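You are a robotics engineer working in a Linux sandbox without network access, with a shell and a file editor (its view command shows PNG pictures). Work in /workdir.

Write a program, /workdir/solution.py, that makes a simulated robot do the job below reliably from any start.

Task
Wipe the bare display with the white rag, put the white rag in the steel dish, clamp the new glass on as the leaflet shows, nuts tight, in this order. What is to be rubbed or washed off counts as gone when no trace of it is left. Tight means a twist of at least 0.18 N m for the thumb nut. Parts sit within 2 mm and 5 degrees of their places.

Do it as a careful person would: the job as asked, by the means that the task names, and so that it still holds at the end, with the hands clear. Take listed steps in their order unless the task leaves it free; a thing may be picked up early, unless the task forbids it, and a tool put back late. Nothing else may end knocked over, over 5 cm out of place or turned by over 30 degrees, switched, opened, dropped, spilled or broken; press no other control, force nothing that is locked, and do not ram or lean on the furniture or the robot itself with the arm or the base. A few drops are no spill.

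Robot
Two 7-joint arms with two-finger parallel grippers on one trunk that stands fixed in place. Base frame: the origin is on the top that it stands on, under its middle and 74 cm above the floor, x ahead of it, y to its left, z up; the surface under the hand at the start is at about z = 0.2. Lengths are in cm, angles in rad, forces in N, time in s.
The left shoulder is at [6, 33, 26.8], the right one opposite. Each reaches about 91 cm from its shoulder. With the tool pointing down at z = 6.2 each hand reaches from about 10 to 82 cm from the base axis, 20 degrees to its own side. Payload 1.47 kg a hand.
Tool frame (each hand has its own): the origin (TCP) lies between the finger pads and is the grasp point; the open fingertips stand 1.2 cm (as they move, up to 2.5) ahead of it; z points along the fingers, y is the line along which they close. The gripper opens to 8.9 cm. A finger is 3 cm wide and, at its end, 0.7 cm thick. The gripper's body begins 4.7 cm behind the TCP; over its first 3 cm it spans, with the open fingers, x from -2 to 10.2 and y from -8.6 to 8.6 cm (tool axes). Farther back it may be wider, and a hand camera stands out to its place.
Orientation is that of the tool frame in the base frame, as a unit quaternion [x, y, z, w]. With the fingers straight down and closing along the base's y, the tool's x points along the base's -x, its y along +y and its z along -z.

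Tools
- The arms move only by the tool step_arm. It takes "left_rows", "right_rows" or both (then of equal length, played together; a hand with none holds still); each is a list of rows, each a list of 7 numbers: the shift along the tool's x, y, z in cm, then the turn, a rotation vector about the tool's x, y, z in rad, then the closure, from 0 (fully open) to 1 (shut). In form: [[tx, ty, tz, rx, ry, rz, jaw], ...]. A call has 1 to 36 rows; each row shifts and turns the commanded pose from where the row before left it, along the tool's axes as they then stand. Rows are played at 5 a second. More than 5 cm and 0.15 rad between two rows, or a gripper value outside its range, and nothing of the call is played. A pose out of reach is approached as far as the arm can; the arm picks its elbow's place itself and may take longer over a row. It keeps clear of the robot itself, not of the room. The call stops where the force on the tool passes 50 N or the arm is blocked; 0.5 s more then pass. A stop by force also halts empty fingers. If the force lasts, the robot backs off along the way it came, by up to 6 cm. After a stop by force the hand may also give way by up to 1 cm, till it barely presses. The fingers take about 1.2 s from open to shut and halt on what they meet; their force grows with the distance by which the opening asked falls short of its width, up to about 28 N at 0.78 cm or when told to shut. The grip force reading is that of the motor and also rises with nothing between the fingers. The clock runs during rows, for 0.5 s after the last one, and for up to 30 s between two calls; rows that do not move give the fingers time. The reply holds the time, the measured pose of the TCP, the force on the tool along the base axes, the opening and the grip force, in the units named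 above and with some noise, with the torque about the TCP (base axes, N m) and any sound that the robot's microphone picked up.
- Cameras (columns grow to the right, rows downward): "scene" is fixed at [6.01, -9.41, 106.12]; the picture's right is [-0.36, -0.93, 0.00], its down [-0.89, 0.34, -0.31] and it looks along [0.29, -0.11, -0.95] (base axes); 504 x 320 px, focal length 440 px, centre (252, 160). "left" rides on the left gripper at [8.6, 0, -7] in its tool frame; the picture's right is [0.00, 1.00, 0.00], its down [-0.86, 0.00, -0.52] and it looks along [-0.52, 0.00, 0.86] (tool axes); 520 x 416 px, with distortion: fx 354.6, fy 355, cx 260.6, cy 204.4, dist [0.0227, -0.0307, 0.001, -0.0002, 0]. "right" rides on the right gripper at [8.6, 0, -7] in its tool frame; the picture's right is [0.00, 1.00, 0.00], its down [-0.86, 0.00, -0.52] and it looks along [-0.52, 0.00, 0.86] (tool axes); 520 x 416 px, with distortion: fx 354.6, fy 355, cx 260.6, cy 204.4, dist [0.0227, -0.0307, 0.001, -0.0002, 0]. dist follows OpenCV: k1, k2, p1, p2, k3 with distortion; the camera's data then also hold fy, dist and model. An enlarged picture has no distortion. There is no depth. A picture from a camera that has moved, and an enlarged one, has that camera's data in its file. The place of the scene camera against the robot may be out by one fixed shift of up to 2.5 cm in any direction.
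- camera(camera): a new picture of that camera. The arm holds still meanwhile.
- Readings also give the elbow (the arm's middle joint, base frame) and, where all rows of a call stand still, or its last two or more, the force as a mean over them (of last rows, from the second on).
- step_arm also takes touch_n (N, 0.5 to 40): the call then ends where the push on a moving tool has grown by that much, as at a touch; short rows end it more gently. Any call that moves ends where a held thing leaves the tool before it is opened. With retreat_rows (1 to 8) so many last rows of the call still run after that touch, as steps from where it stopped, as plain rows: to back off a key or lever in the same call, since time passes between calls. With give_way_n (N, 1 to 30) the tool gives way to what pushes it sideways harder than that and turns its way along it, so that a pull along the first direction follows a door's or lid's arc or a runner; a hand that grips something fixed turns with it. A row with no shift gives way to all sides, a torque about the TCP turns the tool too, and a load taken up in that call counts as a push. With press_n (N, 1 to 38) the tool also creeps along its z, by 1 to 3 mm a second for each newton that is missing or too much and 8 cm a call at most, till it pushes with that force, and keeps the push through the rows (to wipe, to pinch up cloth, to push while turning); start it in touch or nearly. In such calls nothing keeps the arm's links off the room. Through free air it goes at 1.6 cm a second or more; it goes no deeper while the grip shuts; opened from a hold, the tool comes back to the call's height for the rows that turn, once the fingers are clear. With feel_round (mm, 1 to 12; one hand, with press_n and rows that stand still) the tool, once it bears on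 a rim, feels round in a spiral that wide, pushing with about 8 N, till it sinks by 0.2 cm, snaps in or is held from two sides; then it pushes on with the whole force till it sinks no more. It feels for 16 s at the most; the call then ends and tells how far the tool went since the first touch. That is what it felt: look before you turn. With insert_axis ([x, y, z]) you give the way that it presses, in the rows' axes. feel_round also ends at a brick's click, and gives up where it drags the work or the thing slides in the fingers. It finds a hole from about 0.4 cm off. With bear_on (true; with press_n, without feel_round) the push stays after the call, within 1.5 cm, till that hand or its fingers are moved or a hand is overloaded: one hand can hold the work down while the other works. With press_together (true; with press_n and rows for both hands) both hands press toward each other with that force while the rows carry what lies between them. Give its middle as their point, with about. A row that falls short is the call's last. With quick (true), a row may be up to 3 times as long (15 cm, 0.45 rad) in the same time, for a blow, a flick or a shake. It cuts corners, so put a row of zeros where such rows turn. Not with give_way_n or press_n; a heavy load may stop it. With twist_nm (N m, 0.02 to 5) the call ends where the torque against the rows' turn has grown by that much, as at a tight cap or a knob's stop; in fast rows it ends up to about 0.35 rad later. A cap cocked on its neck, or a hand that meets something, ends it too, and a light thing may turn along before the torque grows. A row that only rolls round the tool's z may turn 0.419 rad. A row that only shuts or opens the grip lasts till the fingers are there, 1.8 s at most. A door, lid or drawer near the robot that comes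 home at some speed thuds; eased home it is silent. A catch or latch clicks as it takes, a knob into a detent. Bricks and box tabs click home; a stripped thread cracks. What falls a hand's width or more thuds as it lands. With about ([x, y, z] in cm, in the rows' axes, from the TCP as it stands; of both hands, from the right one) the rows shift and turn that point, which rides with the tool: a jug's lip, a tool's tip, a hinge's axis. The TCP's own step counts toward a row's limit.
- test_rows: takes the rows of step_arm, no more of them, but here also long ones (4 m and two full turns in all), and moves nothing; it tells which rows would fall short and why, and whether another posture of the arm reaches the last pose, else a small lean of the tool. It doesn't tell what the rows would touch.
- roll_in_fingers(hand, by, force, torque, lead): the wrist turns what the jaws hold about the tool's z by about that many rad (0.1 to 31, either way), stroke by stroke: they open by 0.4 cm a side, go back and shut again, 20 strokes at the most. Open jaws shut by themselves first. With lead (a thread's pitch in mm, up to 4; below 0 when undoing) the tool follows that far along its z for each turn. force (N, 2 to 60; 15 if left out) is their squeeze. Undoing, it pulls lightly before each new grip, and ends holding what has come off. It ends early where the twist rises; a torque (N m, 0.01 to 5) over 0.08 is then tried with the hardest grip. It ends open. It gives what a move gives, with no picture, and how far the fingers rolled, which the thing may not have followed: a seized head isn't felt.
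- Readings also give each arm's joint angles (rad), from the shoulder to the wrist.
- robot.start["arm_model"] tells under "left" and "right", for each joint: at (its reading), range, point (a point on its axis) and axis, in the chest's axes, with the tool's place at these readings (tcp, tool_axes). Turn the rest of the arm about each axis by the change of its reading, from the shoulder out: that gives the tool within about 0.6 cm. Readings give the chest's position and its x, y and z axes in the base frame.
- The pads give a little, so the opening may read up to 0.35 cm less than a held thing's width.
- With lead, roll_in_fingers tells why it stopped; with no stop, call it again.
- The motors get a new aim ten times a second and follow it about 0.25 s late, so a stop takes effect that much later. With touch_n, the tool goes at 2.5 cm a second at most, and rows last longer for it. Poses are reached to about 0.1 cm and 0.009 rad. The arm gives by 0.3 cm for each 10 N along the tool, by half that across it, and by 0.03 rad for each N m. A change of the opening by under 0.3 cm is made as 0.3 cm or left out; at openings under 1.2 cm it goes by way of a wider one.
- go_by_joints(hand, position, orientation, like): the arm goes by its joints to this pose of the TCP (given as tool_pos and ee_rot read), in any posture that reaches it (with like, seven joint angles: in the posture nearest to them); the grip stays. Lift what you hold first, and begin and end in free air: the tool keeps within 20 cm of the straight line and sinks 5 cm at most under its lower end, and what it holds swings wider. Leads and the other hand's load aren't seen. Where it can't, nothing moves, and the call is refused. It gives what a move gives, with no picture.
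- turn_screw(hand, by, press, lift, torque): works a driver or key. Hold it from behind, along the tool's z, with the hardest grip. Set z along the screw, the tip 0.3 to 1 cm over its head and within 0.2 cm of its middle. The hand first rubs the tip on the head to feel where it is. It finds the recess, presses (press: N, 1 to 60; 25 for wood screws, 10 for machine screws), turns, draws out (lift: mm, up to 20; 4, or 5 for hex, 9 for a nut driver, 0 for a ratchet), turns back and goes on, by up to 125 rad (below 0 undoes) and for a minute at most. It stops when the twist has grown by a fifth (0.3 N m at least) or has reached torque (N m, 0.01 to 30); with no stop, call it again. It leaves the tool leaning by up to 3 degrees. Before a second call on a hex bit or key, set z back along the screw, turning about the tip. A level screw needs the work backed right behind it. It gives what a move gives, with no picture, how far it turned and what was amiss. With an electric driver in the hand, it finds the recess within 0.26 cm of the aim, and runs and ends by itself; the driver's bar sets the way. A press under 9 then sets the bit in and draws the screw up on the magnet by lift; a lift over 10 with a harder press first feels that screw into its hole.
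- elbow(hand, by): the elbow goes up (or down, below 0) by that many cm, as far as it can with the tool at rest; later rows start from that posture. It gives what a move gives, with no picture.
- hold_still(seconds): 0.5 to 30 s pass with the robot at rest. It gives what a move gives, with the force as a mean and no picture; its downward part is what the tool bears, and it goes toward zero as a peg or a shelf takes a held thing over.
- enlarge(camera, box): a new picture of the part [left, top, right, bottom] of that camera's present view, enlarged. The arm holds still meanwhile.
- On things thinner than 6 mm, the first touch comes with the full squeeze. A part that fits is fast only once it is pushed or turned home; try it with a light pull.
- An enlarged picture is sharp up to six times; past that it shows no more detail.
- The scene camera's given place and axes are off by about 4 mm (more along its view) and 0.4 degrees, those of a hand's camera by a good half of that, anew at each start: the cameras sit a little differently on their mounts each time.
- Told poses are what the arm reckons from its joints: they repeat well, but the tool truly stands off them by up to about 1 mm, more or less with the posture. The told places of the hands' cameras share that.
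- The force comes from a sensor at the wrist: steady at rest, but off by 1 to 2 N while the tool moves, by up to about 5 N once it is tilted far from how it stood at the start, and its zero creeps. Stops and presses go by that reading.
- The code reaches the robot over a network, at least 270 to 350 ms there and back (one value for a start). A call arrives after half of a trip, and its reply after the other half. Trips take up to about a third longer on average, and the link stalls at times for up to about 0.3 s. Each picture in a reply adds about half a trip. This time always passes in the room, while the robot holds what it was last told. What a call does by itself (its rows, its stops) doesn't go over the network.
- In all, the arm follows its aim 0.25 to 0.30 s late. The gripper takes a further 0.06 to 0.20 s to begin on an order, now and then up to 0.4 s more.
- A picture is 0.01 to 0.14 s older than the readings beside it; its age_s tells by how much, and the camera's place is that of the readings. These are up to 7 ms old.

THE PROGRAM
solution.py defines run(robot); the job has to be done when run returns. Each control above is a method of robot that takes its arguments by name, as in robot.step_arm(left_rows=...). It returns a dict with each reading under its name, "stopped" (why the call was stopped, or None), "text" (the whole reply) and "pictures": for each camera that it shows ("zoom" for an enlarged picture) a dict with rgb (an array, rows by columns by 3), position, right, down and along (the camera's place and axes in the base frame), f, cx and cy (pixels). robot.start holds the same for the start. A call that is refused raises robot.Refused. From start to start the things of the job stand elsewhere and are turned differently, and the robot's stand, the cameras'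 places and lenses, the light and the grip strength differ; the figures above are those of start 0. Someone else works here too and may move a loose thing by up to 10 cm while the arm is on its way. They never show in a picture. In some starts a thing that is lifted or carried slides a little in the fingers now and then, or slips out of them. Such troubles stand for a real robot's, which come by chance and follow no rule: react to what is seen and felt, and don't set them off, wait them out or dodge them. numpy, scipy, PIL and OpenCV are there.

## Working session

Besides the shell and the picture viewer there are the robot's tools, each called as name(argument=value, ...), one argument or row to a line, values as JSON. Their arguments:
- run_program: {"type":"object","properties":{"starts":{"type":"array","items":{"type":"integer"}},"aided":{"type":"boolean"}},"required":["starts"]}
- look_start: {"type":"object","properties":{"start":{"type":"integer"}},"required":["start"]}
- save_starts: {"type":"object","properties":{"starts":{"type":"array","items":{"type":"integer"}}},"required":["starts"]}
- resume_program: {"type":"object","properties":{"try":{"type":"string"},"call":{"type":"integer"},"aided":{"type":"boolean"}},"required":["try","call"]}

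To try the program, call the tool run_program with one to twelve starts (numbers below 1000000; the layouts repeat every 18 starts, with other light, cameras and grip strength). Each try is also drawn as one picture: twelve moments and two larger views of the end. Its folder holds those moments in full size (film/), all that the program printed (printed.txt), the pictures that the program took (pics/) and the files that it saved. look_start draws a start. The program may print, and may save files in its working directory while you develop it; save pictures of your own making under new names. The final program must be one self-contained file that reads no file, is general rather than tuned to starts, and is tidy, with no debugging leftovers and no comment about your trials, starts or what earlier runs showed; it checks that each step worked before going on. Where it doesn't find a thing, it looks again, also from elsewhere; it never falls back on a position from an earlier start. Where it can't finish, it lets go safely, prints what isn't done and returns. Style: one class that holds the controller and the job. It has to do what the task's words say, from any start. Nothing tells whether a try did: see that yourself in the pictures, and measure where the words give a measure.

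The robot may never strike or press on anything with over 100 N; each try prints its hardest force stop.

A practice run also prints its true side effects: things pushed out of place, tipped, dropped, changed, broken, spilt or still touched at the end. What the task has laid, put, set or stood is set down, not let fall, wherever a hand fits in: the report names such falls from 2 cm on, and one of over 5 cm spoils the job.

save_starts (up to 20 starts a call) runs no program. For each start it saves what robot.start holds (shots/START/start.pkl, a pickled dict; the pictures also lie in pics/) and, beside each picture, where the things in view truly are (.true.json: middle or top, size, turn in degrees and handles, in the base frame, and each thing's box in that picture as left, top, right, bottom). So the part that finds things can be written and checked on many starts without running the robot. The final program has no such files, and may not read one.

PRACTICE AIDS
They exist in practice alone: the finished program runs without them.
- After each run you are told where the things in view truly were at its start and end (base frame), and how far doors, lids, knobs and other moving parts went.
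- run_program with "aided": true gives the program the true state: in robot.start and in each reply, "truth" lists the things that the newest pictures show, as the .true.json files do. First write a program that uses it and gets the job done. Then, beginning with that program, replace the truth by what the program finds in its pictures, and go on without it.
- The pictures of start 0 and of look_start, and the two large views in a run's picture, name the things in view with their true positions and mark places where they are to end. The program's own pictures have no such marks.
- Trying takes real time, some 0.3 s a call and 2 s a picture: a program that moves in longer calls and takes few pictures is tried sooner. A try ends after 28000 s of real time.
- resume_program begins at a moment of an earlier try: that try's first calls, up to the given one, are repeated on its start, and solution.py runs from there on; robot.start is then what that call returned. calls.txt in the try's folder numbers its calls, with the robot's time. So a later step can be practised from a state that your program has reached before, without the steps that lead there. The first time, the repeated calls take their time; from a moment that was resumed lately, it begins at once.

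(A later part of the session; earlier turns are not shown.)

```bash
cd /workdir && cat src/b_sight.py
```

```text
# ---------------------------------------------------------------------- pictures


def ramp(value, low, high):
    return np.clip((value - low) / (high - low), 0, 1)


def sample(image, pixels):
    """The image's values at these pixels; 0 outside."""
    flat = np.asarray(pixels, np.float32)
    if flat.ndim != 3:
        flat = flat.reshape(-1, 1, 2)
    values = np.concatenate([cv2.remap(image, flat[first:first + 30000], None, cv2.INTER_LINEAR)
                             for first in range(0, len(flat), 30000)])
    return values.reshape(np.shape(pixels)[:-1] + image.shape[2:])


def tints(rgb):
    """log(red / green), log(blue / green) and log(green) of each pixel."""
    red, green, blue = np.log(cv2.GaussianBlur(rgb, (0, 0), 0.8) + 4).transpose(2, 0, 1)
    return red - green, blue - green, green


def colour_cast(rgb):
    """The camera's tint, judged by the mat; None if too little of the mat shows."""
    red, blue, green = tints(rgb)
    mat = (red < -0.4) & (blue > 0) & (blue < 0.42) & (green > 3.5)
    return np.array([np.median(red[mat]), np.median(blue[mat])]) - MAT_TINT if mat.mean() > 0.15 else None


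def colour_maps(view):
    """For each colour by which things are told apart, how much each pixel has of it (0 to 1)."""
    red, blue, green = tints(view.rgb)
    red, blue = red - np.float32(view.cast[0]), blue - np.float32(view.cast[1])
    small = cv2.resize(np.where(view.free > 0, green, np.median(green)), None, fx=0.25, fy=0.25)
    ground = cv2.medianBlur((small * 40).astype(np.uint8), 41).astype(np.float32) / 40
    light = green - cv2.resize(ground, green.shape[::-1])
    span = int(np.clip(2.5 * view.focal[0] / view.camera[2, 3], 15, 70)) | 1
    shade = green - cv2.resize(cv2.morphologyEx(small, cv2.MORPH_CLOSE, np.ones((span, span))), green.shape[::-1])
    grey = ramp(np.hypot(red, blue), 0.5, 0.25)
    azure = ramp(blue + 0.27 * red, 0.08, 0.2)
    return {"red": ramp(red, 0.35, 0.7) * ramp(blue, -0.85, -0.6),
            "brass": ramp(blue, -0.35, -0.6) * ramp(red, 0.7, 0.55),
            "orange": ramp(red, 0.3, 0.55) * ramp(blue, -0.5, -0.75),
            "blue": azure * ramp(light, -1.6, -1.2),
            "mat": ramp(red, -0.3, -0.55) * (1 - azure),
            "grey": grey * ramp(light, -0.9, -0.5),
            "cloth": grey * ramp(red - blue, 0.04, 0.11) * ramp(light, -0.9, -0.5),
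            "white": grey * ramp(light, 0.0, 0.3),
            "dark": grey * ramp(shade, -0.35, -0.75),
            "black": ramp(shade, -0.8, -1.5)}


def hide(view, points):
    """Take what a solid with these corners covers out of the view."""
    ahead = apply(inverse(view.camera), points)[:, 2] > 1.0
    if ahead.sum() > 2:
        pixels = np.clip(project(view, np.asarray(points)[ahead]), -5000, 5000)
        cv2.fillConvexPoly(view.free, cv2.convexHull(pixels.astype(np.int32)), 0.0)


def from_above(views, colour, z, window, cell):
    """A colour's map on the level z, merged from the views. What none of them shows is filled in."""
    x, y = np.meshgrid(np.arange(window[0], window[2], cell), np.arange(window[1], window[3], cell))
    points = np.stack([x, y, np.full_like(x, z)], -1)
    total, weights = np.zeros(x.shape, np.float32), np.zeros(x.shape, np.float32)
    for view in views:
        pixels = project(view, points)
        distance = np.linalg.norm(points - view.camera[:3, 3], axis=-1)
        weight = (sample(view.free, pixels) > 0.99) * (40 / distance).astype(np.float32) ** 8
        total += weight * sample(view.colours[colour], pixels)
        weights += weight
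    nearest = distance_transform_edt(weights == 0, return_distances=False, return_indices=True)
    return (total / np.maximum(weights, 1e-6))[tuple(nearest)]


def stencil(polygons, heading, cell):
    """A filter that gives the mean just inside a shape less the mean just outside it."""
    half = int((max(np.linalg.norm(corners, axis=1).max() for corners in polygons) + 1) / cell)
    fine = np.zeros((4 * (2 * half + 1),) * 2, np.uint8)
    turn = level(0, 0, 0, heading)[:2, :2]
    cv2.fillPoly(fine, [np.round(((corners @ turn.T / cell + half) * 4 + 1.5) * 8).astype(np.int32)
                        for corners in polygons], 1, shift=3)
    bands = []
    for region, start, end in ((fine, 0.04, 0.7), (1 - fine, 0.15, 0.7)):
        depth = cv2.distanceTransform(region, cv2.DIST_L2, 3) * cell / 4
        band = cv2.resize(((depth > start) & (depth < end)).astype(np.float32), None, fx=0.25, fy=0.25,
                          interpolation=cv2.INTER_AREA)
        bands.append(band / band.sum())
    return bands[0] - bands[1]


def matches(views, patches, z, headings, window, cell, most):
    """The level poses at which coloured shapes match the views best, as (score, pose)."""
    maps = [from_above(views, colour, z, window, cell) for colour, _ in patches]
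    best, turns = np.full(maps[0].shape, -1.0, np.float32), np.zeros(maps[0].shape)
    for heading in headings:
        score = sum(cv2.filter2D(value, -1, stencil(polygons, heading, cell), borderType=cv2.BORDER_REPLICATE)
                    for value, (_, polygons) in zip(maps, patches)) / len(patches)
        turns[score > best] = heading
        best = np.maximum(best, score)
    found = []
    for _ in range(most):
        row, column = np.unravel_index(best.argmax(), best.shape)
        found.append((float(best[row, column]),
                      level(window[0] + column * cell, window[1] + row * cell, z, turns[row, column])))
        cv2.circle(best, (int(column), int(row)), int(1.8 / cell), -1.0, -1)
    return found


def visible_edges(view, kind, pose):
    """The points of a thing's edges that the camera sees, in its own frame, with their directions.

    Where a side shows, its foot is the outline and its top a crease, which is fainter.
    """
    points, normals = kind.points.copy(), kind.normals
    towards = apply(inverse(pose), view.camera[:3, 3]) - points
    lean = (towards * normals).sum(1) / np.linalg.norm(towards, axis=1)
    side = lean * kind.wall * pixels_per_cm(view, pose) * (np.arange(len(points)) < kind.rim)
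    crease = side > 2.5
    points[(side > 0) & ~crease, 2] -= kind.wall
    feet = points[crease] - (0, 0, kind.wall)
    return np.r_[points, feet], np.r_[normals, normals[crease]], np.r_[crease, np.zeros(len(feet), bool)]


def edge_pixels(view, pose, points, normals):
    """Where edge points are seen, and the direction across the edge in the picture."""
    pixels = project(view, apply(pose, points))
    along = project(view, apply(pose, points + 0.01 * np.cross((0, 0, 1), normals))) - pixels
    return pixels, along[:, ::-1] * (1, -1) / np.linalg.norm(along, axis=1, keepdims=True)


def pixels_per_cm(view, pose):
    return view.focal[0] / max(apply(inverse(view.camera), pose[:3, 3])[2], 3.0)


def best_of(view, kind, pose, moves, blur):
    """Of the pose's variants, the one whose edges lie on the most edges of the picture."""
    points, normals, crease = visible_edges(view, kind, pose)
    across = edge_pixels(view, pose, points, normals)[1]
    sigma = max(1.0, blur * pixels_per_cm(view, pose))
    smooth = cv2.GaussianBlur(view.rgb, (0, 0), sigma)
    scale = sigma * 2.5 / (smooth.mean(2, keepdims=True) + 15) * view.free[..., None]
    right, down = (cv2.Sobel(smooth, -1, dx, 1 - dx, scale=1 / 8) * scale for dx in (1, 0))
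    poses = pose @ np.array(moves)
    pixels = project(view, points @ poses[:, :3, :3].transpose(0, 2, 1) + poses[:, None, :3, 3])
    step = np.linalg.norm(sample(right, pixels) * across[:, :1] + sample(down, pixels) * across[:, 1:], axis=-1)
    return poses[(step / (step + 0.4) @ np.where(crease, 0.5, 1.0)).argmax()]


def find_edges(view, kind, pose, reach):
    """Look across each model edge for the picture's edge, up to reach cm away."""
    points, normals, crease = visible_edges(view, kind, pose)
    pixels, across = edge_pixels(view, pose, points, normals)
    reach = max(1.5, reach * pixels_per_cm(view, pose))
    offsets = np.arange(-np.ceil(reach) - 2, np.ceil(reach) + 2.1, 0.5)
    lines = pixels[:, None] + offsets[None, :, None] * across[:, None]
    aside = across[:, None, ::-1] * (1, -1)
    profile = sum(sample(view.smooth, lines + shift * aside) for shift in (-1.5, 0, 1.5)) / 3
    step = np.linalg.norm((profile[:, 4:] - profile[:, :-4]) @ kind.channels, axis=-1)
    step /= profile.mean((1, 2))[:, None] + 15
    offsets = offsets[2:-2]
    peak = (step[:, 1:-1] >= step[:, :-2]) & (step[:, 1:-1] > step[:, 2:])
    merit = peak * np.sqrt(step[:, 1:-1]) * np.exp(-(offsets[1:-1] / reach) ** 2)
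    rows, at = np.arange(len(points)), merit.argmax(1) + 1
    before, top, after = (step[rows, at + shift] for shift in (-1, 0, 1))
    offset = offsets[at] + 0.25 * (before - after) / np.minimum(before - 2 * top + after, -1e-6)
    seen = sample(view.free, lines).min(1) > 0.99
    strength = seen * (merit.max(1) > 0) * ramp(top, 0.04, 0.25) * np.where(crease, 0.4, 1.0)
    return Record(points=points, across=across, found=pixels + offset[:, None] * across, offset=offset,
                  weight=strength, seen=seen, crease=crease)


def misfit(view, pose, edges, camera=None):
    return ((project(view, apply(pose, edges.points), camera) - edges.found) * edges.across).sum(1)


def adjust(errors, weights, values, spread, slack):
    """Robust least squares for values that are expected within spread of zero."""
    for _ in range(3):
        error = errors(values)
        slopes = np.transpose([(errors(values + 1e-4 * unit) - error) / 1e-4 for unit in np.eye(len(values))])
        weight = weights / (1 + (error / slack) ** 2) ** 2 / slack ** 2 / 4
        values = values - np.linalg.solve(slopes.T * weight @ slopes + np.diag(spread ** -2.0),
                                          slopes.T @ (weight * error) + values / spread ** 2)
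    return values


def fit(views, kind, guess, spread, start=None):
    """Refine a thing's pose on the views' edges. spread: how far off the guess may be (x, y, z, turns).

    Returns the pose, the share of its edges in view and the share of those that the pictures bear out.
    """
    def pose_of(values):
        return guess @ frame(values[:3], values[3:])

    offset = np.eye(4) if start is None else inverse(guess) @ start
    values, scale = np.r_[offset[:3, 3], turn_of(offset)], pixels_per_cm(views[0], guess)
    for reach in (0.25, 0.15, 0.08, 0.05):
        edges = [find_edges(view, kind, pose_of(values), reach) for view in views]
        values = adjust(lambda v: np.concatenate([misfit(view, pose_of(v), e) for view, e in zip(views, edges)]),
                        np.concatenate([e.weight for e in edges]), values, np.array(spread),
                        max(0.7, 0.5 * reach * scale))
    edges = [find_edges(view, kind, pose_of(values), 0.05) for view in views]
    seen = np.concatenate([e.seen[~e.crease] for e in edges])
    borne = np.concatenate([((e.weight > 0.2) & (np.abs(e.offset) < max(1.0, 0.05 * scale)))[~e.crease]
                            for e in edges])
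    return Record(kind=kind, pose=pose_of(values), seen=seen.mean(), support=borne.sum() / max(seen.sum(), 1))


def sightings(views, kind, near=None, reach=None, most=1, any_turn=True):
    """The likeliest places of a kind of thing, anywhere on the bench or within reach of a pose."""
    window, cell, z = BENCH, 0.2, kind.rests
    if near is not None:
        half = reach + np.hypot(*kind.size[:2]) / 2 + 1
        window, z = (*(near[:2, 3] - half), *(near[:2, 3] + half)), near[2, 3]
        cell = float(np.clip(half / 90, 0.06, 0.2))
    step = 0.5 / max(kind.size)
    if not kind.period:
        headings = [0.0]
    else:
        headings = np.arange(0, kind.period, step) if any_turn else heading_of(near) + np.arange(-3, 4) * step
    found = []
    for score, pose in matches(views, kind.patches, z + kind.size[2], headings, window, cell, most):
        pose = at_height(pose, z)
        view = min(views, key=lambda v: 100 * (1 - find_edges(v, kind, pose, 0.1).seen.mean())
                   + np.linalg.norm(v.camera[:3, 3] - pose[:3, 3]))
        found.append(fit([view], kind, pose, (0.3, 0.3, 0.15, 0.02, 0.02, 0.1)))
        found[-1].score = score
    return found


def held_pose(view, kind, expected):
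    """How a thing sits between the fingers, where it may have slid or tipped."""
    about = frame((*apply(inverse(expected), view.tool[:3, 3])[:2], kind.size[2] / 2))
    rolls = (0,) if kind.period else (-0.24, -0.12, 0, 0.12, 0.24)
    pitches = np.arange(-5, 6) * min(0.06, 0.3 / kind.size[0])
    moves = [frame((x, 0, z)) @ about @ frame(turn=(roll, pitch, 0)) @ inverse(about)
             for x in np.arange(-1, 1.01, 0.1) for z in (-0.4, -0.2, 0, 0.2) for pitch in pitches for roll in rolls]
    spread = (0.5, 0.15, 0.15, 0.02 if kind.period else 0.1, 0.1, 0.02)
    found = [fit([view], kind, expected, spread, start) for start in (None, best_of(view, kind, expected, moves, 0.05))]
    return found[1] if found[1].support > found[0].support + 0.03 else found[0]


def calibrate(views, bed):
    """From views of the jig's bed from opposite sides: where it lies and how the camera sits on the hand."""
    def unpack(values):
        return bed @ level(values[0], values[1], 0, values[2]), frame(values[3:6], values[6:])

    def errors(values):
        pose, mount = unpack(values)
        return np.concatenate([misfit(view, pose, e, mounted(view, mount)) for view, e in zip(views, edges)])

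    values, spread = np.zeros(9), np.array([1.0, 1.0, 0.1, 0.3, 0.3, 0.3, 0.006, 0.006, 0.006])
    edges = [find_edges(view, BED, sightings([view], BED, bed, 2.0, any_turn=False)[0].pose, 0.05) for view in views]
    for slack in (20.0, 6.0, 2.0, 0.7):
        values = adjust(errors, np.concatenate([e.weight for e in edges]), values, spread, slack)
        for view in views:
            view.camera = mounted(view, unpack(values)[1])
        edges = [find_edges(view, BED, unpack(values)[0], min(0.4, slack / 10)) for view in views]
    agree = np.abs(errors(values))[np.concatenate([e.seen for e in edges])] < 1.5
    return *unpack(values), agree.mean()
```

```bash
cd /workdir && cat src/c_motion.py src/d_vision.py
```

```text
class Job:
    """The controller of both arms and the job that it carries out."""

    def __init__(self, robot):
        self.robot = robot
        self.state = dict(robot.start)
        self.chest = np.eye(4)
        self.chest[:3, :3] = np.transpose(self.state["chest axes"])
        self.chest[:3, 3] = self.state["chest position"]
        self.links = {hand: self.read_links(self.state["arm_model"][hand]) for hand in HANDS}
        self.postures = {}
        self.opening = dict.fromkeys(HANDS, FULL_OPENING)
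        self.load = dict.fromkeys(HANDS)
        self.mount = {hand: np.eye(4) for hand in HANDS}
        self.cast = {hand: np.zeros(2) for hand in HANDS}
        self.jig = {}
        self.leaflet = None
        self.things = []

    # ------------------------------------------------------------------ readings

    def call(self, control, **arguments):
        reply = getattr(self.robot, control)(**arguments)
        self.state.update(reply)
        return reply

    def tool(self, hand):
        turn = Rotation.from_quat(self.state[hand + "_ee_rot"]).as_rotvec()
        return frame(self.state[hand + "_tool_pos"], turn)

    def joints(self, hand):
        return np.array(self.state[hand + "_joint angles"], float)

    def width(self, hand):
        return self.state[hand + "_width"]

    def style(self, hand):
        return "folded" if abs(self.joints(hand)[4]) > np.pi / 2 else "upright"

    # ------------------------------------------------------------------ kinematics

    def read_links(self, model):
        axes = np.array(model["axis"]) @ self.chest[:3, :3].T
        home = frame(model["tcp"], Rotation.from_matrix(np.transpose(model["tool_axes"])).as_rotvec())
        return Record(zero=np.array(model["at"]), limits=np.array(model["range"]), home=self.chest @ home,
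                      points=apply(self.chest, model["point"]),
                      axes=axes / np.linalg.norm(axes, axis=1, keepdims=True))

    def chain(self, hand, joints):
        """The tool's pose at these joint angles, and a point on and the direction of each axis."""
        links = self.links[hand]
        turn, shift, points, axes = np.eye(3), np.zeros(3), [], []
        for point, axis, angle in zip(links.points, links.axes, joints - links.zero):
            points.append(turn @ point + shift)
            axes.append(turn @ axis)
            turn = turn @ cv2.Rodrigues(axis * angle)[0]
            shift = points[-1] - turn @ point
        moved = np.eye(4)
        moved[:3, :3], moved[:3, 3] = turn, shift
        return moved @ links.home, np.array(points), np.array(axes)

    def polar(self, hand, pose):
        """Distance and bearing of a pose from the arm's column."""
        x, y = pose[:2, 3] - self.links[hand].points[0, :2]
        return np.hypot(x, y), np.arctan2(y, x)

    def from_polar(self, hand, radius, bearing, z):
        x, y = self.links[hand].points[0, :2] + radius * np.array([np.cos(bearing), np.sin(bearing)])
        return pointing_down(x, y, z, bearing)

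    def solve(self, hand, pose, joints, twist):
        """Joint angles for the pose, from a guess, with the forearm's twist held; None if out of reach."""
        joints = np.array(joints, float)
        for _ in range(25):
            tool, points, axes = self.chain(hand, joints)
            turn = cv2.Rodrigues(pose[:3, :3] @ tool[:3, :3].T)[0].ravel()
            error = np.r_[(pose[:3, 3] - tool[:3, 3]) / 20, turn, twist - joints[4]]
            if np.abs(error).max() < 1e-3:
                return joints
            jacobian = np.r_[np.cross(axes, tool[:3, 3] - points).T / 20, axes.T, np.eye(7)[4:5]]
            step = np.linalg.solve(jacobian.T @ jacobian + 1e-4 * np.eye(7), jacobian.T @ error)
            joints += step * min(1.0, 0.5 / np.abs(step).max())
        return None

    def posture(self, hand, style, pose):
        """The joint angles with which the arm takes a pose in that style; None if it cannot."""
        key = (hand, style, *np.round(pose[:3, 3] * 2), *np.round(pose[:3, 2], 2))
        if key not in self.postures:
            self.postures[key] = self.arm_posture(hand, style, pose)
        if self.postures[key] is None:
            return None
        joints = self.postures[key].copy()
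        roll = self.chain(hand, joints)[0][:3, :3].T @ pose[:3, 0]
        axis = self.links[hand].axes[6] @ self.links[hand].home[:3, 2]
        joints[6] = wrap(joints[6] + np.sign(axis) * np.arctan2(roll[1], roll[0]))
        return joints if abs(joints[6]) < self.links[hand].limits[6, 1] - 0.15 else None

    def arm_posture(self, hand, style, pose):
        radius, bearing = self.polar(hand, pose)
        swing = bearing * np.sign(self.links[hand].axes[0, 2])
        if style == "folded":
            seed, twists = [swing + 0.7, 0.6, -1.0, 1.9, -2.5, -0.95, 0.0], (-2.5, -2.25, -2.75)
        else:
            seed, twists = [swing, 0.0, 0.0, 2.2, 0.0, 0.9, 0.0], (np.interp(radius, (24, 34), (-0.6, 0)),)
        low, high = self.links[hand].limits[:6].T
        for twist in twists:
            joints = seed
            for share in (0.0, 0.5):
                on_the_way = self.from_polar(hand, 40 + share * (radius - 40), bearing, pose[2, 3])
                joints = None if joints is None else self.solve(hand, on_the_way, joints, twist)
            if joints is not None:
                roll = self.chain(hand, joints)[0][:3, :3].T @ pose[:3, 0]
                unrolled = pose @ frame(turn=(0, 0, -np.arctan2(roll[1], roll[0])))
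                joints = self.solve(hand, unrolled, joints, twist)
            if joints is not None and np.all((joints[:6] > low + 0.05) & (joints[:6] < high - 0.05)):
                if joints[3] > 0.62:
                    return joints
        return None

    def clearance(self, hand, joints, opening, load=None):
        """The least distance of arm, hand and load from columns, mast, wall and leaflet."""
        tool, points, _ = self.chain(hand, joints)
        side = opening / 2
        balls = [(0, 0, -9, 4.5), (9.5, 0, -8.5, 3.5), (4.5, 0, -11, 3.0)]
        for sign in (-1, 1):
            balls += [(0, sign * (side + 2.2), -5, 2.0), (0, sign * (side + 0.6), fingertip(opening) - 1, 1.2)]
        if load is not None:
            half = load.kind.size[0] / 2
            reach = np.arange(0, half, 3.0)
            balls += [(*apply(load.in_hand, (x, 0, 0)), 2.0) for x in np.r_[reach - half + 1, half - 1 - reach]]
        balls = np.array(balls, float)
        centres, radii = apply(tool, balls[:, :3]), balls[:, 3]
        gaps = [np.hypot(*(centres[:, :2] - self.links[other].points[0, :2]).T) - radii - COLUMN_RADIUS
                for other in HANDS]
        centres = np.r_[centres, points[[3, 5, 6]], [(points[3] + points[5]) / 2]]
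        radii = np.r_[radii, 7.0, 5.5, 4.5, 6.0]
        x, y, z = centres.T
        gaps.append(np.hypot(x + 2, y) - radii - 4)
        gaps.append(np.maximum(np.hypot(np.maximum(x - 7, 0), y) - 3, z - 9) - radii)
        wall = self.jig["right"][1, 3] - WALL_FROM_JIG if self.jig else -76.0
        gaps.append(y - wall - radii)
        if self.leaflet is not None:
            along, deep, high = apply(inverse(self.leaflet), centres).T
            outside = np.array([np.abs(along) - LEAFLET.width / 2, high - LEAFLET.height,
                                high * np.cos(LEAFLET.slope) - deep * np.sin(LEAFLET.slope)])
            gaps.append(np.hypot(np.maximum(outside[0], 0), np.maximum(outside[1:].max(0), 0))
                        + np.minimum(outside.max(0), 0) - radii - 0.7)
        return float(np.concatenate(gaps).min())

    def room_at(self, arm, pose, opening, load=None):
        """The clearance with which the arm takes a pose and the hovering pose above it."""
        room = np.inf
        for z in {pose[2, 3], max(pose[2, 3], HOVER)}:
            joints = self.posture(*arm, at_height(pose, z))
            if joints is None:
                return -np.inf
            room = min(room, self.clearance(arm[0], joints, opening, load))
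        return room

    # ------------------------------------------------------------------ moving

    def path_is_clear(self, hand, start, end):
        """Whether the straight way in joint space stays clear and does not sag."""
        opening, load = self.width(hand), self.load[hand]
        floor = min(HOVER, *(self.chain(hand, joints)[0][2, 3] for joints in (start, end))) - 0.6
        needed = min(0.5, *(self.clearance(hand, joints, opening, load) for joints in (start, end))) - 0.3
        for share in np.linspace(0, 1, 4 + int(np.abs(end - start).max() / 0.12))[1:-1]:
            joints = start + share * (end - start)
            tool = self.chain(hand, joints)[0]
            dip = 0 if load is None else abs(tool[2, 0]) * load.kind.size[0] / 2
            if tool[2, 3] - dip < floor or self.clearance(hand, joints, opening, load) < needed:
                return False
        return True

    def route(self, hand, style, start, end):
        """Postures that lead from start to end: straight, or by way of a roomier place."""
        if self.path_is_clear(hand, start, end):
            return [end]
        first, last = (self.chain(hand, joints)[0] for joints in (start, end))
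        (r0, b0), (r1, b1) = self.polar(hand, first), self.polar(hand, last)
        top = max(first[2, 3], last[2, 3])
        for rise in (1.5, 5.0, 10.0):
            for radius in ((r0 + r1) / 2, 32.0, 26.0, 38.0):
                for stops in ([((b0 + b1) / 2, 0.5)], [(b0, 0), (b1, 1)], [(b0, 0), (b0, 1), (b1, 1)],
                              [(b0, 0), (b1, 0), (b1, 1)]):
                    way = [self.posture(hand, style, self.from_polar(hand, radius, bearing, top + rise))
                           for bearing, _ in stops]
                    if any(joints is None for joints in way):
                        continue
                    for joints, (_, share) in zip(way, stops):
                        joints[6] = start[6] + share * (end[6] - start[6])
                    way = [start, *way, end]
                    roomy = all(self.clearance(hand, joints, self.width(hand), self.load[hand]) > 0.5
                                for joints in way[1:-1])
                    if roomy and all(self.path_is_clear(hand, a, b) for a, b in zip(way, way[1:])):
                        return way[1:]
        return None

    def hop(self, hand, joints, pose=None):
        """Go to a posture by the joints, in pieces if it is far. False if the robot refuses."""
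        start = self.joints(hand)
        pieces = int(np.abs(joints - start)[[0, 1, 3, 4, 5]].max() / 1.3) + 1
        for piece in range(1, pieces + 1):
            like = start + (joints - start) * piece / pieces
            aim = pose if piece == pieces and pose is not None else self.chain(hand, like)[0]
            try:
                reply = self.call("go_by_joints", hand=hand, position=aim[:3, 3].tolist(), like=like.tolist(),
                                  orientation=Rotation.from_matrix(aim[:3, :3]).as_quat().tolist())
            except self.robot.Refused:
                return False
            if reply["stopped"]:
                return False
        return True

    def change_style(self, hand, style):
        """Fold or unfold the wrist, high up in the open."""
        station = self.from_polar(hand, 32.0, -0.25, 33.0) @ frame(turn=(0, 0, -1.3))
        if not self.travel((hand, self.style(hand)), station):
            return False
        start, end = self.joints(hand), self.posture(hand, style, station)
        return all(self.hop(hand, start + share * (end - start)) for share in (0.3, 0.7, 1.0))

    def travel(self, arm, pose):
        """Bring the tool to a pose in free air, over the top of everything. False if there is no way."""
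        hand, style = arm
        end = self.posture(hand, style, pose)
        if end is None:
            return False
        self.rise(hand)
        if style != self.style(hand) and not self.change_style(hand, style):
            return False
        way = self.route(hand, style, self.joints(hand), end)
        if way is None:
            return False
        return all(self.hop(hand, joints) for joints in way[:-1]) and self.hop(hand, end, pose)

    def rise(self, hand):
        if self.tool(hand)[2, 3] < HOVER - 0.5:
            self.slide(hand, at_height(self.tool(hand), HOVER))

    def park(self, hand):
        """Take the arm, and a folded arm's elbow too, out of the other one's way."""
        style = self.style(hand)
        place = pointing_down(*PARKING[hand, style], 0.0)
        if apart(self.tool(hand), place) < 2:
            return
        if not self.travel((hand, style), place):
            self.rise(hand)
        elif style == "folded":
            tucked = self.solve(hand, place, self.joints(hand), -2.85)
            if tucked is not None:
                self.hop(hand, tucked, place)

    def rows(self, hand, start, end, step):
        """Rows for step_arm that lead straight from one pose to another."""
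        shift, turn = end[:3, 3] - start[:3, 3], turn_of(inverse(start) @ end)
        count = int(max(1, np.ceil(np.linalg.norm(shift) / step), np.ceil(np.linalg.norm(turn) / 0.12)))
        jaw = float(np.clip(1 - self.opening[hand] / FULL_OPENING, 0, 1))
        axes = [(start @ frame(turn=turn * row / count))[:3, :3] for row in range(count)]
        return [[*map(float, shift @ turned / count), *map(float, turn / count), jaw] for turned in axes]

    def play(self, hand, rows, **options):
        """Play rows; returns why they were stopped, if they were."""
        for first in range(0, len(rows), 36):
            stopped = self.call("step_arm", **{hand + "_rows": rows[first:first + 36]}, **options)["stopped"]
            if stopped:
                return stopped
        return None

    def slide(self, hand, pose, step=2.0, **options):
        return self.play(hand, self.rows(hand, self.tool(hand), pose, step), **options)

    def grip(self, hand, opening):
        """Move the fingers and return the opening at which they end."""
        self.opening[hand] = opening
        self.slide(hand, self.tool(hand))
        return self.width(hand)

    # ------------------------------------------------------------------ looking

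    def look(self, hand, at=None, span=None):
        """A picture from the hand's camera; with a point, one enlarged round it to show span cm."""
        view = Record(hand=hand, tool=self.tool(hand), opening=self.width(hand))
        if at is None:
            picture = self.robot.camera(camera=hand)["pictures"][hand]
        else:
            picture = self.robot.enlarge(camera=hand, box=self.box_round(hand, at, span))["pictures"]["zoom"]
        axes = np.transpose([picture["right"], picture["down"], picture["along"]])
        view.told = frame(picture["position"], Rotation.from_matrix(axes).as_rotvec())
        view.focal = np.array([picture["f"], picture.get("fy", picture["f"])])
        view.centre = np.array([picture["cx"], picture["cy"]]) - 0.5
        view.lens = np.array(picture.get("dist", np.zeros(5)), float)
        view.rgb = np.asarray(picture["rgb"], np.float32)
        view.arms = {side: self.chain(side, self.joints(side))[:2] for side in HANDS}
        return self.develop(view, whole=at is None)

    def develop(self, view, whole=True):
        """Work out what a view needs before things are looked for in it."""
        view.camera = mounted(view, self.mount[view.hand])
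        view.smooth = cv2.GaussianBlur(view.rgb, (0, 0), 0.7)
        view.free = np.ones(view.rgb.shape[:2], np.float32)
        if self.load[view.hand] is None:
            self.hide_robot(view)
        if self.leaflet is not None:
            hide(view, apply(self.leaflet, [(x * LEAFLET.width / 2, z / np.tan(LEAFLET.slope) + y, z)
                                            for x in np.linspace(-1.03, 1.03, 9) for y in (0, 6)
                                            for z in np.linspace(0, LEAFLET.height, 6)]))
        cast = colour_cast(view.rgb) if whole else None
        view.cast = self.cast[view.hand] = self.cast[view.hand] if cast is None else cast
        view.colours = colour_maps(view)
        return view

    @staticmethod
    def hide_robot(view):
        """Take the hand's own fingers, the columns and the other arm out of a view."""
        side, tip = view.opening / 2 - 0.25, fingertip(view.opening) + 0.25
        for sign in (-1, 1):
            hide(view, apply(view.tool, [(x, sign * (side + y), z) for x in (-1.8, 1.8) for y, z in
                                         ((0, tip), (1.3, tip), (0, -5), (5, -5), (2.6, tip - 4))]))
        cube = np.array(np.meshgrid(*[(-1, 1)] * 3)).reshape(3, -1).T
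        for hand, (tool, points) in view.arms.items():
            hide(view, [(*(points[0, :2] + corner), z) for corner in disc(2 * COLUMN_RADIUS - 1, sides=12)
                        for z in (0, 2)])
            if hand != view.hand:
                hide(view, apply(tool, cube * (7, 9, 9) + (4, 0, -6)))
                for a, b in ((3, 5), (5, 6)):
                    hide(view, np.r_[points[a] + 5 * cube, points[b] + 5 * cube])
```

```bash
cd /workdir && cat dev/harness.py dev/off.py dev/exp_mech.py solution.py
```

```text
import sys,pickle,time; sys.path.insert(0,'/workdir/dev')
from job import *
np.set_printoptions(precision=3,suppress=True,linewidth=200)
class Dev(Job):
    tag='v'; count=0; verbose=True
    def __init__(s,robot):
        s.truth={}; s.t0=time.time(); s.ncall=0
        super().__init__(robot); s.note(robot.start)
    def note(s,r):
        s.seen=r.get('truth') or []
        for t in s.seen:
            c=t.get('centre') or t.get('top'); s.truth[(t['name'],)+tuple(np.round(np.array(c[:2])/4))]=t
    def call(s,control,**a):
        s.ncall+=1
        try: r=super().call(control,**a)
        except s.robot.Refused as e:
            print('   REFUSED',control,str(e)[:150],{k:np.round(v,2).tolist() for k,v in a.items() if k in('position','like')}); raise
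        if control=='go_by_joints':
            d=np.abs(s.joints(a['hand'])-a['like']).max()
            if d>0.25: print('   posture off',d.round(2),np.array(a['like']),s.joints(a['hand']))
        if r['stopped'] and 'touch_n' not in a: print('   STOPPED',control,r['stopped'][:200])
        return r
    def make_view(s,view,picture):
        v=super().make_view(view,picture); s.count+=1
        d=dict(vars(v)); d['rgb']=picture['rgb']; d['tag']=s.tag; d['truth']=list(s.truth.values()); d['time']=s.state['time']
        d['load']=None if s.load[v.hand] is None else (s.load[v.hand].kind.name,s.load[v.hand].in_hand)
        pickle.dump(d,open(f'v{s.count:03d}_{s.tag}.pkl','wb'))
        return v
    def say(s,*a): print('[%6.1f|%5.0f]'%(s.state['time'],time.time()-s.t0),*a)
class Spy:
    def __init__(s,r): s.r=r; s.job=None
    def __getattr__(s,n):
        a=getattr(s.r,n)
        if n in('camera','enlarge'):
            def f(**k):
                r=a(**k); s.job.note(r); return r
            return f
        return a
def make(robot,cls=Dev):
    sys.stdout=open('log.txt','w',buffering=1)
    sp=Spy(robot); j=cls(sp); sp.job=j; return j
def load(f):
    d=pickle.load(open(f,'rb')); d['rgb']=d['rgb'].astype(np.float32); return Record(**d)
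from harness import *
import glob,os
START=pickle.load(open('/workdir/shots/0/start.pkl','rb'))
class Fake:
    start=START
def offjob():
    return Job(Fake())
def dload(j,f,held=False):
    v=load(f)
    if not hasattr(v,'arms'):
        v.arms={h:(pointing_down(0,-200,0,0) if h=='right' else pointing_down(0,200,0,0),np.array([j.links[h].points[0]]+[(0,300,0)]*6,float)) for h in HANDS}
    j.load[v.hand]=True if held or v.load else None
    v.file=f
    return j.develop(v,whole=not v.lens.any()==False)
NAMES={'rag':'white rag','dish':'steel dish','end guide':'end guide','display':'bare display','glass':'cover glass','pad':'silicone pad','plate':'pressure plate','washer':'nylon washer','nut':'thumb nut'}
def truths(v,kind):
    if kind is BED:
        r=[t for t in v.truth if t['name']=='white rag'][0]['centre']; return [level(round(r[0]-10.9),round(r[1]+6.4),1.4,np.pi/2)]
    return [level(*t['centre'][:2],np.mean(t.get('foot_top_z',[.2,2.1]))-kind.size[2]/2,np.radians(t.get('yaw',0))+(np.pi if kind is GUIDE else 0)) for t in v.truth if t['name']==NAMES[kind.name]]
def draw(v,kind,pose,im=None,sc=1):
    if im is None: im=cv2.resize(np.ascontiguousarray(np.clip(v.rgb*1.3,0,255)[...,::-1]).astype(np.uint8),None,fx=sc,fy=sc,interpolation=cv2.INTER_CUBIC)
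    e=find_edges(v,kind,pose,0.05)
    for p,w,o,s in zip(project(v,apply(pose,e.points)),e.weight,e.offset,e.seen):
        cv2.circle(im,tuple(np.round(((p+.5)*sc-.5)*8).astype(int)),8,(0,255,0) if w>0.15 and abs(o)<1.2 else (0,0,255) if s else (255,0,255),-1,cv2.LINE_AA,3)
    return im
def grid(ims,cols,f='/workdir/dev/m.png'):
    ims=list(ims)
    while len(ims)%cols: ims.append(ims[0]*0)
    cv2.imwrite(f,np.vstack([np.hstack(ims[i:i+cols]) for i in range(0,len(ims),cols)]))
RUNS=sorted(glob.glob('/workdir/runs/01[78]_*'))
import sys; sys.path.insert(0,'/workdir/dev')
from harness import *
K={'end guide':((3.2,6.76,1.2),.25,1.2,2.3),'bare display':((12.4,5.7,.3),-.12,1.5,2.4),'cover glass':((12.4,5.7,.2),-.08,1.8,2.4),'silicone pad':((12.2,5.5,.7),.12,2.0,2.4),
   'pressure plate':((22,5,.8),.15,2.7,5.5),'nylon washer':((2,2,.5),.08,3.5,5.5),'thumb nut':((2.8,2.8,1.4),.3,4.0,5.5)}
def run(robot):
    j=make(robot); RF,LU,RU=ARMS
    def shot(arm,T,tag):
        ok=j.travel(arm,T); j.tag=tag; j.say(tag,ok,T[:3,3])
        if ok: j.look(arm[0])
        return ok
    shot(LU,pointing_down(34,0,32,np.pi/2),'survey') if j.tool('right')[1,3]<-45 else (j.travel(RU,pointing_down(34,-50,32,np.pi/2)),shot(LU,pointing_down(34,0,32,np.pi/2),'survey'))
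    shot(LU,pointing_down(34,23,32,np.pi/2),'survey')
    shot(RF,pointing_down(35,-46,32,np.pi/2),'survey')
    shot(RF,pointing_down(35,-22,32,np.pi/2),'survey')
    T=list(j.truth.values())
    get=lambda n:[t for t in T if t['name']==n]
    L=get('leaflet')[0]; a=np.radians(L['yaw']); j.leaflet=level(*L['centre'][:2],0,a)@frame((0,-9.65,0))
    rag=get('white rag')[0]['centre']; jig=level(round(rag[0]-10.9),round(rag[1]+6.4),0,np.pi/2); j.jig={'right':jig,'left':jig}
    def pose(t):
        n=t['name']; return level(*t['centre'][:2],np.mean(t['foot_top_z'])-K[n][0][2]/2,np.radians(t['yaw'])+(np.pi if n=='end guide' else 0))
    def now(n,near):
        c=[t for t in j.seen if t['name']==n]
        return min(c,key=lambda t:apart(pose(t),near)) if c else None
    def settle(h,P):
        for i in range(4):
            e=inverse(j.tool(h))@P
            if np.abs(e[:2,3]).max()<0.015 and np.abs(turn_of(e)).max()<0.003: break
            j.slide(h,P)
        e=inverse(j.tool(h))@P; j.say('  settle',i,e[:3,3],turn_of(e))
    def F(h): return np.r_[j.state[h+'_wrist_force'],j.state[h+'_wrist_torque']]
    def do(t,target,arms):
        n=t['name']; size,tip,seat,entry=K[n]; w=size[1]; P=pose(t); rnd=n[:2] in('ny','th'); tag=n.split()[-1]
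        c=[]
        for arm in arms:
            for h in (np.arange(12)*np.pi/6 if rnd else (0,np.pi)):
                G=pointing_down(0,0,tip+fingertip(w),h); ld=Record(kind=Record(size=size,name=n),in_hand=inverse(G))
                for e in ((-h,np.pi-h) if rnd else (0,) if n in('end guide','bare display') else (0,np.pi)):
                    r=min(j.room_at(arm,P@G,w+1.2),j.room_at(arm,target@frame(turn=(0,0,e))@G,w+1.2,ld))
                    if r>0:
                        sc=0
                        if rnd:
                            f=[apply(P@G,(0,s*2.2,0)) for s in(-1,1)]
                            sc=min(min(np.linalg.norm(x[:2]-np.array(o['centre'][:2]))-o.get('size',[5,5])[1]/2 for x in f for o in T if o is not t and 'centre' in o),3)*3
                        c.append((min(r,3)+sc-0.3*abs(j.posture(*arm,P@G)[6]-j.joints(arm[0])[6]),arm,G,ld,e))
        if not c: j.say('NO WAY',n); return
        _,arm,G,ld,e=max(c,key=lambda x:x[0]); h=arm[0]; target=target@frame(turn=(0,0,e))
        j.park('left' if h=='right' else 'right')
        j.grip(h,min(w+1.4,8.89))
        shot(arm,at_height(P@G,HOVER),tag); t=now(n,P); P=pose(t)@frame(turn=(0,0,0))
        j.slide(h,lifted(P@G,1.5)); settle(h,lifted(P@G,1.5))
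        j.say('down',j.slide(h,P@G,step=0.5,touch_n=4),F(h)); settle(h,P@G)
        j.say('grip',j.grip(h,w-0.6),j.state[h+'_grasp_force'],F(h)); j.load[h]=ld
        j.slide(h,at_height(j.tool(h),HOVER)); j.tag=tag+'_held'; j.look(h); j.say(now(n,P),j.width(h))
        above=at_height(target,entry+0.5)
        j.travel(arm,at_height(target@G,HOVER)); j.slide(h,above@G); settle(h,above@G)
        j.tag=tag+'_over'; j.look(h); t=now(n,target); j.say(t,j.width(h))
        Q=pose(t); fix=target[:2,3]-Q[:2,3]; j.say('fix',fix)
        A=frame((*fix,0))@above@G; settle(h,A)
        st=j.slide(h,lifted(A,seat-entry-0.5-0.2),step=0.25,touch_n=4); z=(j.tool(h)@ld.in_hand)[2,3]
        j.say('insert',st,'z',z,'seat',seat,F(h))
        if z>seat+0.25 and n!='thumb nut':
            r=j.call('step_arm',**{h+'_rows':j.rows(h,j.tool(h),j.tool(h),1)*3},press_n=8,feel_round=3); j.say(r['text'][:600],(j.tool(h)@ld.in_hand)[:3,3])
        j.tag=tag+'_in'; j.look(h); j.say(now(n,target))
        if n=='thumb nut':
            for k in range(10):
                r=j.call('roll_in_fingers',hand=h,by=31 if k else 6,lead=1,torque=0.25); j.say(r['text'][:900],j.tool(h)[:3,3],F(h)); j.tag='nut_rolled'; j.look(h); j.say(now(n,target))
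                if j.tool(h)[2,3]-G[2,3]<4.03: break
        j.grip(h,w+1.0); j.load[h]=None; j.rise(h); j.tag=tag+'_placed'; j.look(h); j.say('PLACED',now(n,target))
    for n,x in (('end guide',-6.515),('bare display',0),('cover glass',0),('silicone pad',0),('pressure plate',0),('nylon washer',0),('thumb nut',0)):
        ts=sorted(get(n),key=lambda t:t['centre'][1])
        for i,t in enumerate(ts):
            do(t,jig@level((-9.6,9.6)[i] if len(ts)>1 else x,0,K[n][2],np.pi if n=='bare display' else 0),[LU] if n[:2] in('ba','co') else [RF,LU])
    j.park('left'); j.park('right')
import sys; sys.path.insert(0,'/workdir/dev')
from harness import *
def run(robot):
    j=make(robot); RF,LU,RU=ARMS
    j.travel(LU,pointing_down(34,23,32,np.pi/2))
    for arm,xy,hd in ((RF,(28,-25),np.pi/2),(LU,(28,-15),np.pi/2)):
        h=arm[0]
        def err(P): T=j.tool(h); return np.r_[T[:3,3]-P[:3,3],turn_of(T@inverse(P))*57.3].round(3)
        for mode in ('open','corr','corr'):
            j.travel(arm,pointing_down(xy[0]+np.random.randn()*3,xy[1]+np.random.randn()*3,18,hd+np.random.randn()*.3))
            P=pointing_down(*xy,16,hd); j.travel(arm,P); print(h,mode,'go',err(P))
            for k in range(6):
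                Q=lifted(P,-0.8)
                if mode=='open': j.play(h,j.rows(h,P,Q,2))
                else: j.slide(h,Q)
                P=Q; print('   ',err(P))
        for k in range(3):
            j.play(h,j.rows(h,P,P,2)); print(' still',err(P))
        j.call('hold_still',seconds=3); print(' hold',err(P))
        for d in (0.03,)*8+(-0.03,)*10:
            Q=frame((0,d,0))@P; j.play(h,j.rows(h,P,Q,2)); P=Q; print(' dy',d,err(P))
        j.park(h)
```

View /workdir/start0/pics/000_scene.png

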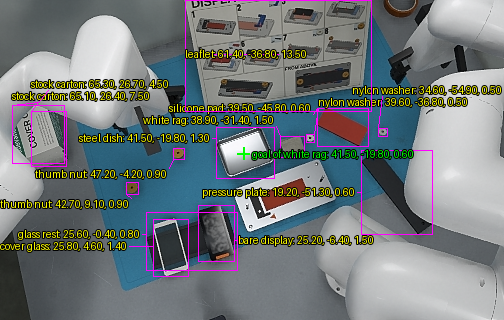

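```bash
cd /workdir && for f in v2 v3 v5 v6; do echo "--- $f"; cat dev/$f.py; done; ls runs/019_start0 | head -80; ls runs/018_start0; cat start0/pics/000_right.json
```

```text
--- v2
from off import *
KINDS=[BED,RAG,DISH,GUIDE,DISPLAY,GLASS,PAD,PLATE,WASHER,NUT]
for r in RUNS:
    j=offjob(); F=sorted(glob.glob(r+'/v*survey.pkl')); V=[dload(j,f) for f in F]; t0=time.time()
    (sc,P),=matches(V,[("grey",[slab(42,2.0)+(0,1)])],MAT,(36,-70,66,20),np.radians(np.arange(-125,-54,2.)),0.25,1)
    L=[t for t in V[-1].truth if t['name']=='leaflet'][0]; T=level(*L['centre'][:2],0,np.radians(L['yaw']))@frame((0,-9.65,0))
    print(r[-12:],'leaflet %.2f'%sc,(inverse(T)@P)[:2,3],round(np.degrees(heading_of(inverse(T)@P))))
    j.leaflet=at_height(P,0); V=[dload(j,f) for f in F]
    for k in KINDS:
        out=[]
        hs=[0] if not k.period else np.arange(0,k.period,min(0.2,0.7/k.size[0]))
        for sc,P in matches(V,k.patches,k.rests+k.size[2],hs,BENCH,0.2,k.count+2):
            P=lifted(P,-k.size[2]); T=min(truths(V[-1],k),key=lambda T:apart(T,P))
            v=min(V,key=lambda v:np.linalg.norm(v.camera[:3,3]-P[:3,3])+100*(1-find_edges(v,k,P,.1).seen.mean()))
            f=fit([v],k,P,(.4,.4,.15,.02,.02,.1))
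            da=abs(wrap(heading_of(inverse(T)@f.pose)*(2*np.pi/k.period if k.period else 0)))*k.period/2/np.pi
            out.append('%s%.2f/%.2f/%.2f %s'%('*' if apart(T,P)<1 else ' ',sc,f.support,f.seen,'%.2f %2.0f'%(apart(T,f.pose),np.degrees(da)) if apart(T,P)<1 else '%3.0f,%3.0f'%tuple(P[:2,3])))
        print('   %-9s'%k.name,' |'.join(out))
    print(time.time()-t0)
--- v3
from off import *
import job
def cal(j,r,hand,verbose=True):
    V=[v for v in (dload(j,f) for f in sorted(glob.glob(r+'/v*jig.pkl'))) if v.hand==hand]
    T=truths(V[0],BED)[0]
    bed,mount,ag=calibrate(V,T@level(.2,-.2,0,0.01))
    if verbose:
        R=[]
        for v in V:
            v.camera=mounted(v,mount); e=find_edges(v,job.BED,bed,0.05); ok=e.weight>0.2
            pts,nor,cr=visible_edges(v,job.BED,bed)
            out=(project(v,apply(bed,pts+0.1*nor))-project(v,apply(bed,pts))); k=(out*e.across).sum(1)/0.1
            d=e.offset/k
            for name,m in (('end',abs(nor[:,0])>.5),('side',abs(nor[:,1])>.5)):
                for nm,mm in (('top',(pts[:,2]>0)&~cr),('foot',pts[:,2]==0),('crease',cr)):
                    if (m&mm&ok).sum()>2: STAT.setdefault((name,nm,round(v.tool[2,3])),[]).append(d[m&mm&ok].mean())
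        print(r[-11:],hand,len(V),(bed[:3,3]-T[:3,3])[:2],'%.2f'%np.degrees(heading_of(inverse(T)@bed)),mount[:3,3],np.degrees(turn_of(mount)),'%.2f'%ag)
    return bed,mount
STAT={}
if __name__=='__main__':
  if len(sys.argv)>1: job.BED=plain_kind('bed','red',slab(*map(float,sys.argv[1:3])),float(sys.argv[3]),rests=1.4)
  for r in RUNS:
    for hand in HANDS: cal(offjob(),r,hand)
  for k in sorted(STAT): print(k,len(STAT[k]),'%.3f %.3f'%(np.mean(STAT[k]),np.std(STAT[k])))
--- v5
from v3 import *
KINDS={'rag':RAG,'dish':DISH,'guide':GUIDE,'display':DISPLAY,'glass':GLASS,'pad':PAD,'plate':PLATE,'washer':WASHER,'nut':NUT}
if not os.path.exists('/tmp/mounts.pkl'):
    pickle.dump({(r,h):cal(offjob(),r,h,False)[1] for r in RUNS for h in HANDS},open('/tmp/mounts.pkl','wb'))
M=pickle.load(open('/tmp/mounts.pkl','rb')); S={}; ims=[]
def stats(v,k,pose):
    e=find_edges(v,k,pose,0.12); ok=e.weight>0.1; pts,nor,cr=visible_edges(v,k,pose)
    out=(project(v,apply(pose,pts+0.1*nor))-project(v,apply(pose,pts))); d=e.offset/((out*e.across).sum(1)/0.1)
    idx=np.arange(len(pts)); mark=(idx>=k.rim)&(idx<len(k.points))
    inner=(k is GUIDE)&((pts[:,:2]*nor[:,:2]).sum(1)<0.5)
    for name,m in (('+x',nor[:,0]>.99),('-x',nor[:,0]<-.99),('y',abs(nor[:,1])>.99),('corner',(abs(nor[:,:2])<.9).all(1))) if k.period else (('all',idx>=0),):
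        for nm,mm in (('top',(pts[:,2]>0)&~cr&~mark&~inner),('in',(pts[:,2]>0)&~mark&inner),('foot',(pts[:,2]==0)&~inner),('crease',cr&~inner),('mark',mark)):
            if (m&mm&ok).sum()>1: S.setdefault((k.name,nm,name),[]).append(np.median(d[m&mm&ok]))
    m=mark&ok
    if m.sum()>8 and k in(GUIDE,PLATE): S.setdefault((k.name,'markshift','x'),[]).append(2*np.mean(d[m]*nor[m,0]*(np.sign(pts[m,0]) if k is PLATE else 1)))
if __name__=='__main__':
  for tag in sys.argv[1:]:
    k=KINDS[tag]; E=[]
    for r in RUNS:
      j=offjob(); j.mount={h:M[r,h] for h in HANDS}
      for f in sorted(glob.glob(r+'/v*_'+tag+'.pkl')):
        v=dload(j,f); T=min(truths(v,k),key=lambda T:apart(T,v.tool))
        s=sightings([v],k,at_height(T,k.rests)@level(.3,.2,0),1.5)[0]; e=s.pose[:3,3]-T[:3,3]; e=v.tool[:3,:3].T@e
        da=wrap(heading_of(inverse(T)@s.pose)*(2*np.pi/k.period if k.period else 0))*k.period/2/np.pi
        E.append((*e,np.degrees(da),s.score,s.support,s.seen)); stats(v,k,s.pose)
        c=project(v,apply(s.pose,(0,0,k.size[2])))
        sc=min(4,9/k.size[0]*1.1) if k is not GUIDE else 1.8
        ims.append(cv2.getRectSubPix(draw(v,k,s.pose,sc=sc),(260,260),tuple(map(float,c*sc))))
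    E=np.array(E); print(tag,len(E),'\n mean',E.mean(0),'\n min ',E.min(0),'\n max ',E.max(0))
  for k in sorted(S): print(*k,len(S[k]),'%.3f %.3f'%(np.median(S[k]),np.std(S[k])),end=' | ')
  grid(ims[:42],7)
--- v6
from v5 import *
ims=[]
for tag in sys.argv[1:]:
  k=KINDS[tag]
  for n in (0,2,5):
    j=offjob(); j.mount={h:M[f'/workdir/runs/018_start{n}',h] for h in HANDS}
    for f in sorted(glob.glob(f'/workdir/runs/019_start{n}/v*_{tag}_held.pkl')+glob.glob(f'/workdir/runs/019_start{n}/v*_{tag}_over.pkl')):
        v=dload(j,f); G=v.load[1]
        if not k.period: G=G@frame(turn=(0,0,-heading_of(G)*np.sign(G[2,2])))
        ex=v.tool@G; t0=time.time(); s=held_pose(v,k,ex); d=inverse(ex)@s.pose
        T=min(truths(v,k),key=lambda T:np.linalg.norm(T[:3,3]-ex[:3,3]))
        print(f[-34:],d[:3,3].round(2),np.degrees(turn_of(d)).round(1),'%.2f %.2f'%(s.support,s.seen),'vs truth',(ex[:3,:3].T@(s.pose[:3,3]-T[:3,3])).round(2),'%.1f'%(time.time()-t0))
        c=project(v,apply(s.pose,(0,0,k.size[2]))); sc=3 if not k.period else 1.1 if k is GUIDE else 0.75
        ims.append(cv2.getRectSubPix(draw(v,k,s.pose,sc=sc),(260,260),tuple(map(float,c*sc if sc>1 else (260*sc,250*sc)))))
grid(ims[:42],7)
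calls.txt
film
film.png
log.txt
pics
printed.txt
solution.py
v001_survey.pkl
v002_survey.pkl
v003_survey.pkl
v004_survey.pkl
v005_guide.pkl
v006_guide_held.pkl
v007_guide_over.pkl
v008_guide_in.pkl
v009_guide_placed.pkl
v010_display.pkl
v011_display_held.pkl
v012_display_over.pkl
v013_display_in.pkl
v014_display_placed.pkl
v015_glass.pkl
v016_glass_held.pkl
v017_glass_over.pkl
v018_glass_in.pkl
v019_glass_placed.pkl
v020_pad.pkl
v021_pad_held.pkl
v022_pad_over.pkl
v023_pad_in.pkl
v024_pad_placed.pkl
v025_plate.pkl
v026_plate_held.pkl
v027_plate_over.pkl
v028_plate_in.pkl
v029_plate_placed.pkl
v030_washer.pkl
v031_washer_held.pkl
v032_washer_over.pkl
v033_washer_in.pkl
v034_washer_placed.pkl
v035_washer.pkl
v036_washer_held.pkl
v037_washer_over.pkl
v038_washer_in.pkl
v039_washer_placed.pkl
v040_nut.pkl
v041_nut_held.pkl
v042_nut_over.pkl
v043_nut_in.pkl
v044_nut_rolled.pkl
v045_nut_rolled.pkl
v046_nut_rolled.pkl
v047_nut_placed.pkl
v048_nut.pkl
v049_nut_held.pkl
v050_nut_over.pkl
v051_nut_in.pkl
v052_nut_rolled.pkl
v053_nut_rolled.pkl
v054_nut_rolled.pkl
v055_nut_rolled.pkl
v056_nut_rolled.pkl
v057_nut_rolled.pkl
v058_nut_rolled.pkl
v059_nut_rolled.pkl
v060_nut_rolled.pkl
v061_nut_rolled.pkl
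v062_nut_placed.pkl
calls.txt
film
film.png
log.txt
pics
printed.txt
solution.py
v001_survey.pkl
v002_survey.pkl
v003_survey.pkl
v004_survey.pkl
v005_jig.pkl
v006_jig.pkl
v007_jig.pkl
v008_jig.pkl
v009_pad.pkl
v010_plate.pkl
v011_guide.pkl
v012_washer.pkl
v013_washer.pkl
v014_nut.pkl
v015_nut.pkl
v016_rag.pkl
v017_dish.pkl
v018_jig.pkl
v019_jig.pkl
v020_jig.pkl
v021_jig.pkl
v022_display.pkl
v023_glass.pkl
{"position": [26.97, -53.29, 39.3], "right": [0.0006, 1.0, 0.0012], "down": [0.8566, -0.0012, 0.5159], "along": [0.5159, 0.0008, -0.8566], "f": 354.6, "cx": 260.6, "cy": 204.4, "fy": 355.0, "dist": [0.0227, -0.0307, 0.001, -0.0002, 0], "model": "radial", "age_s": 0.042}
```

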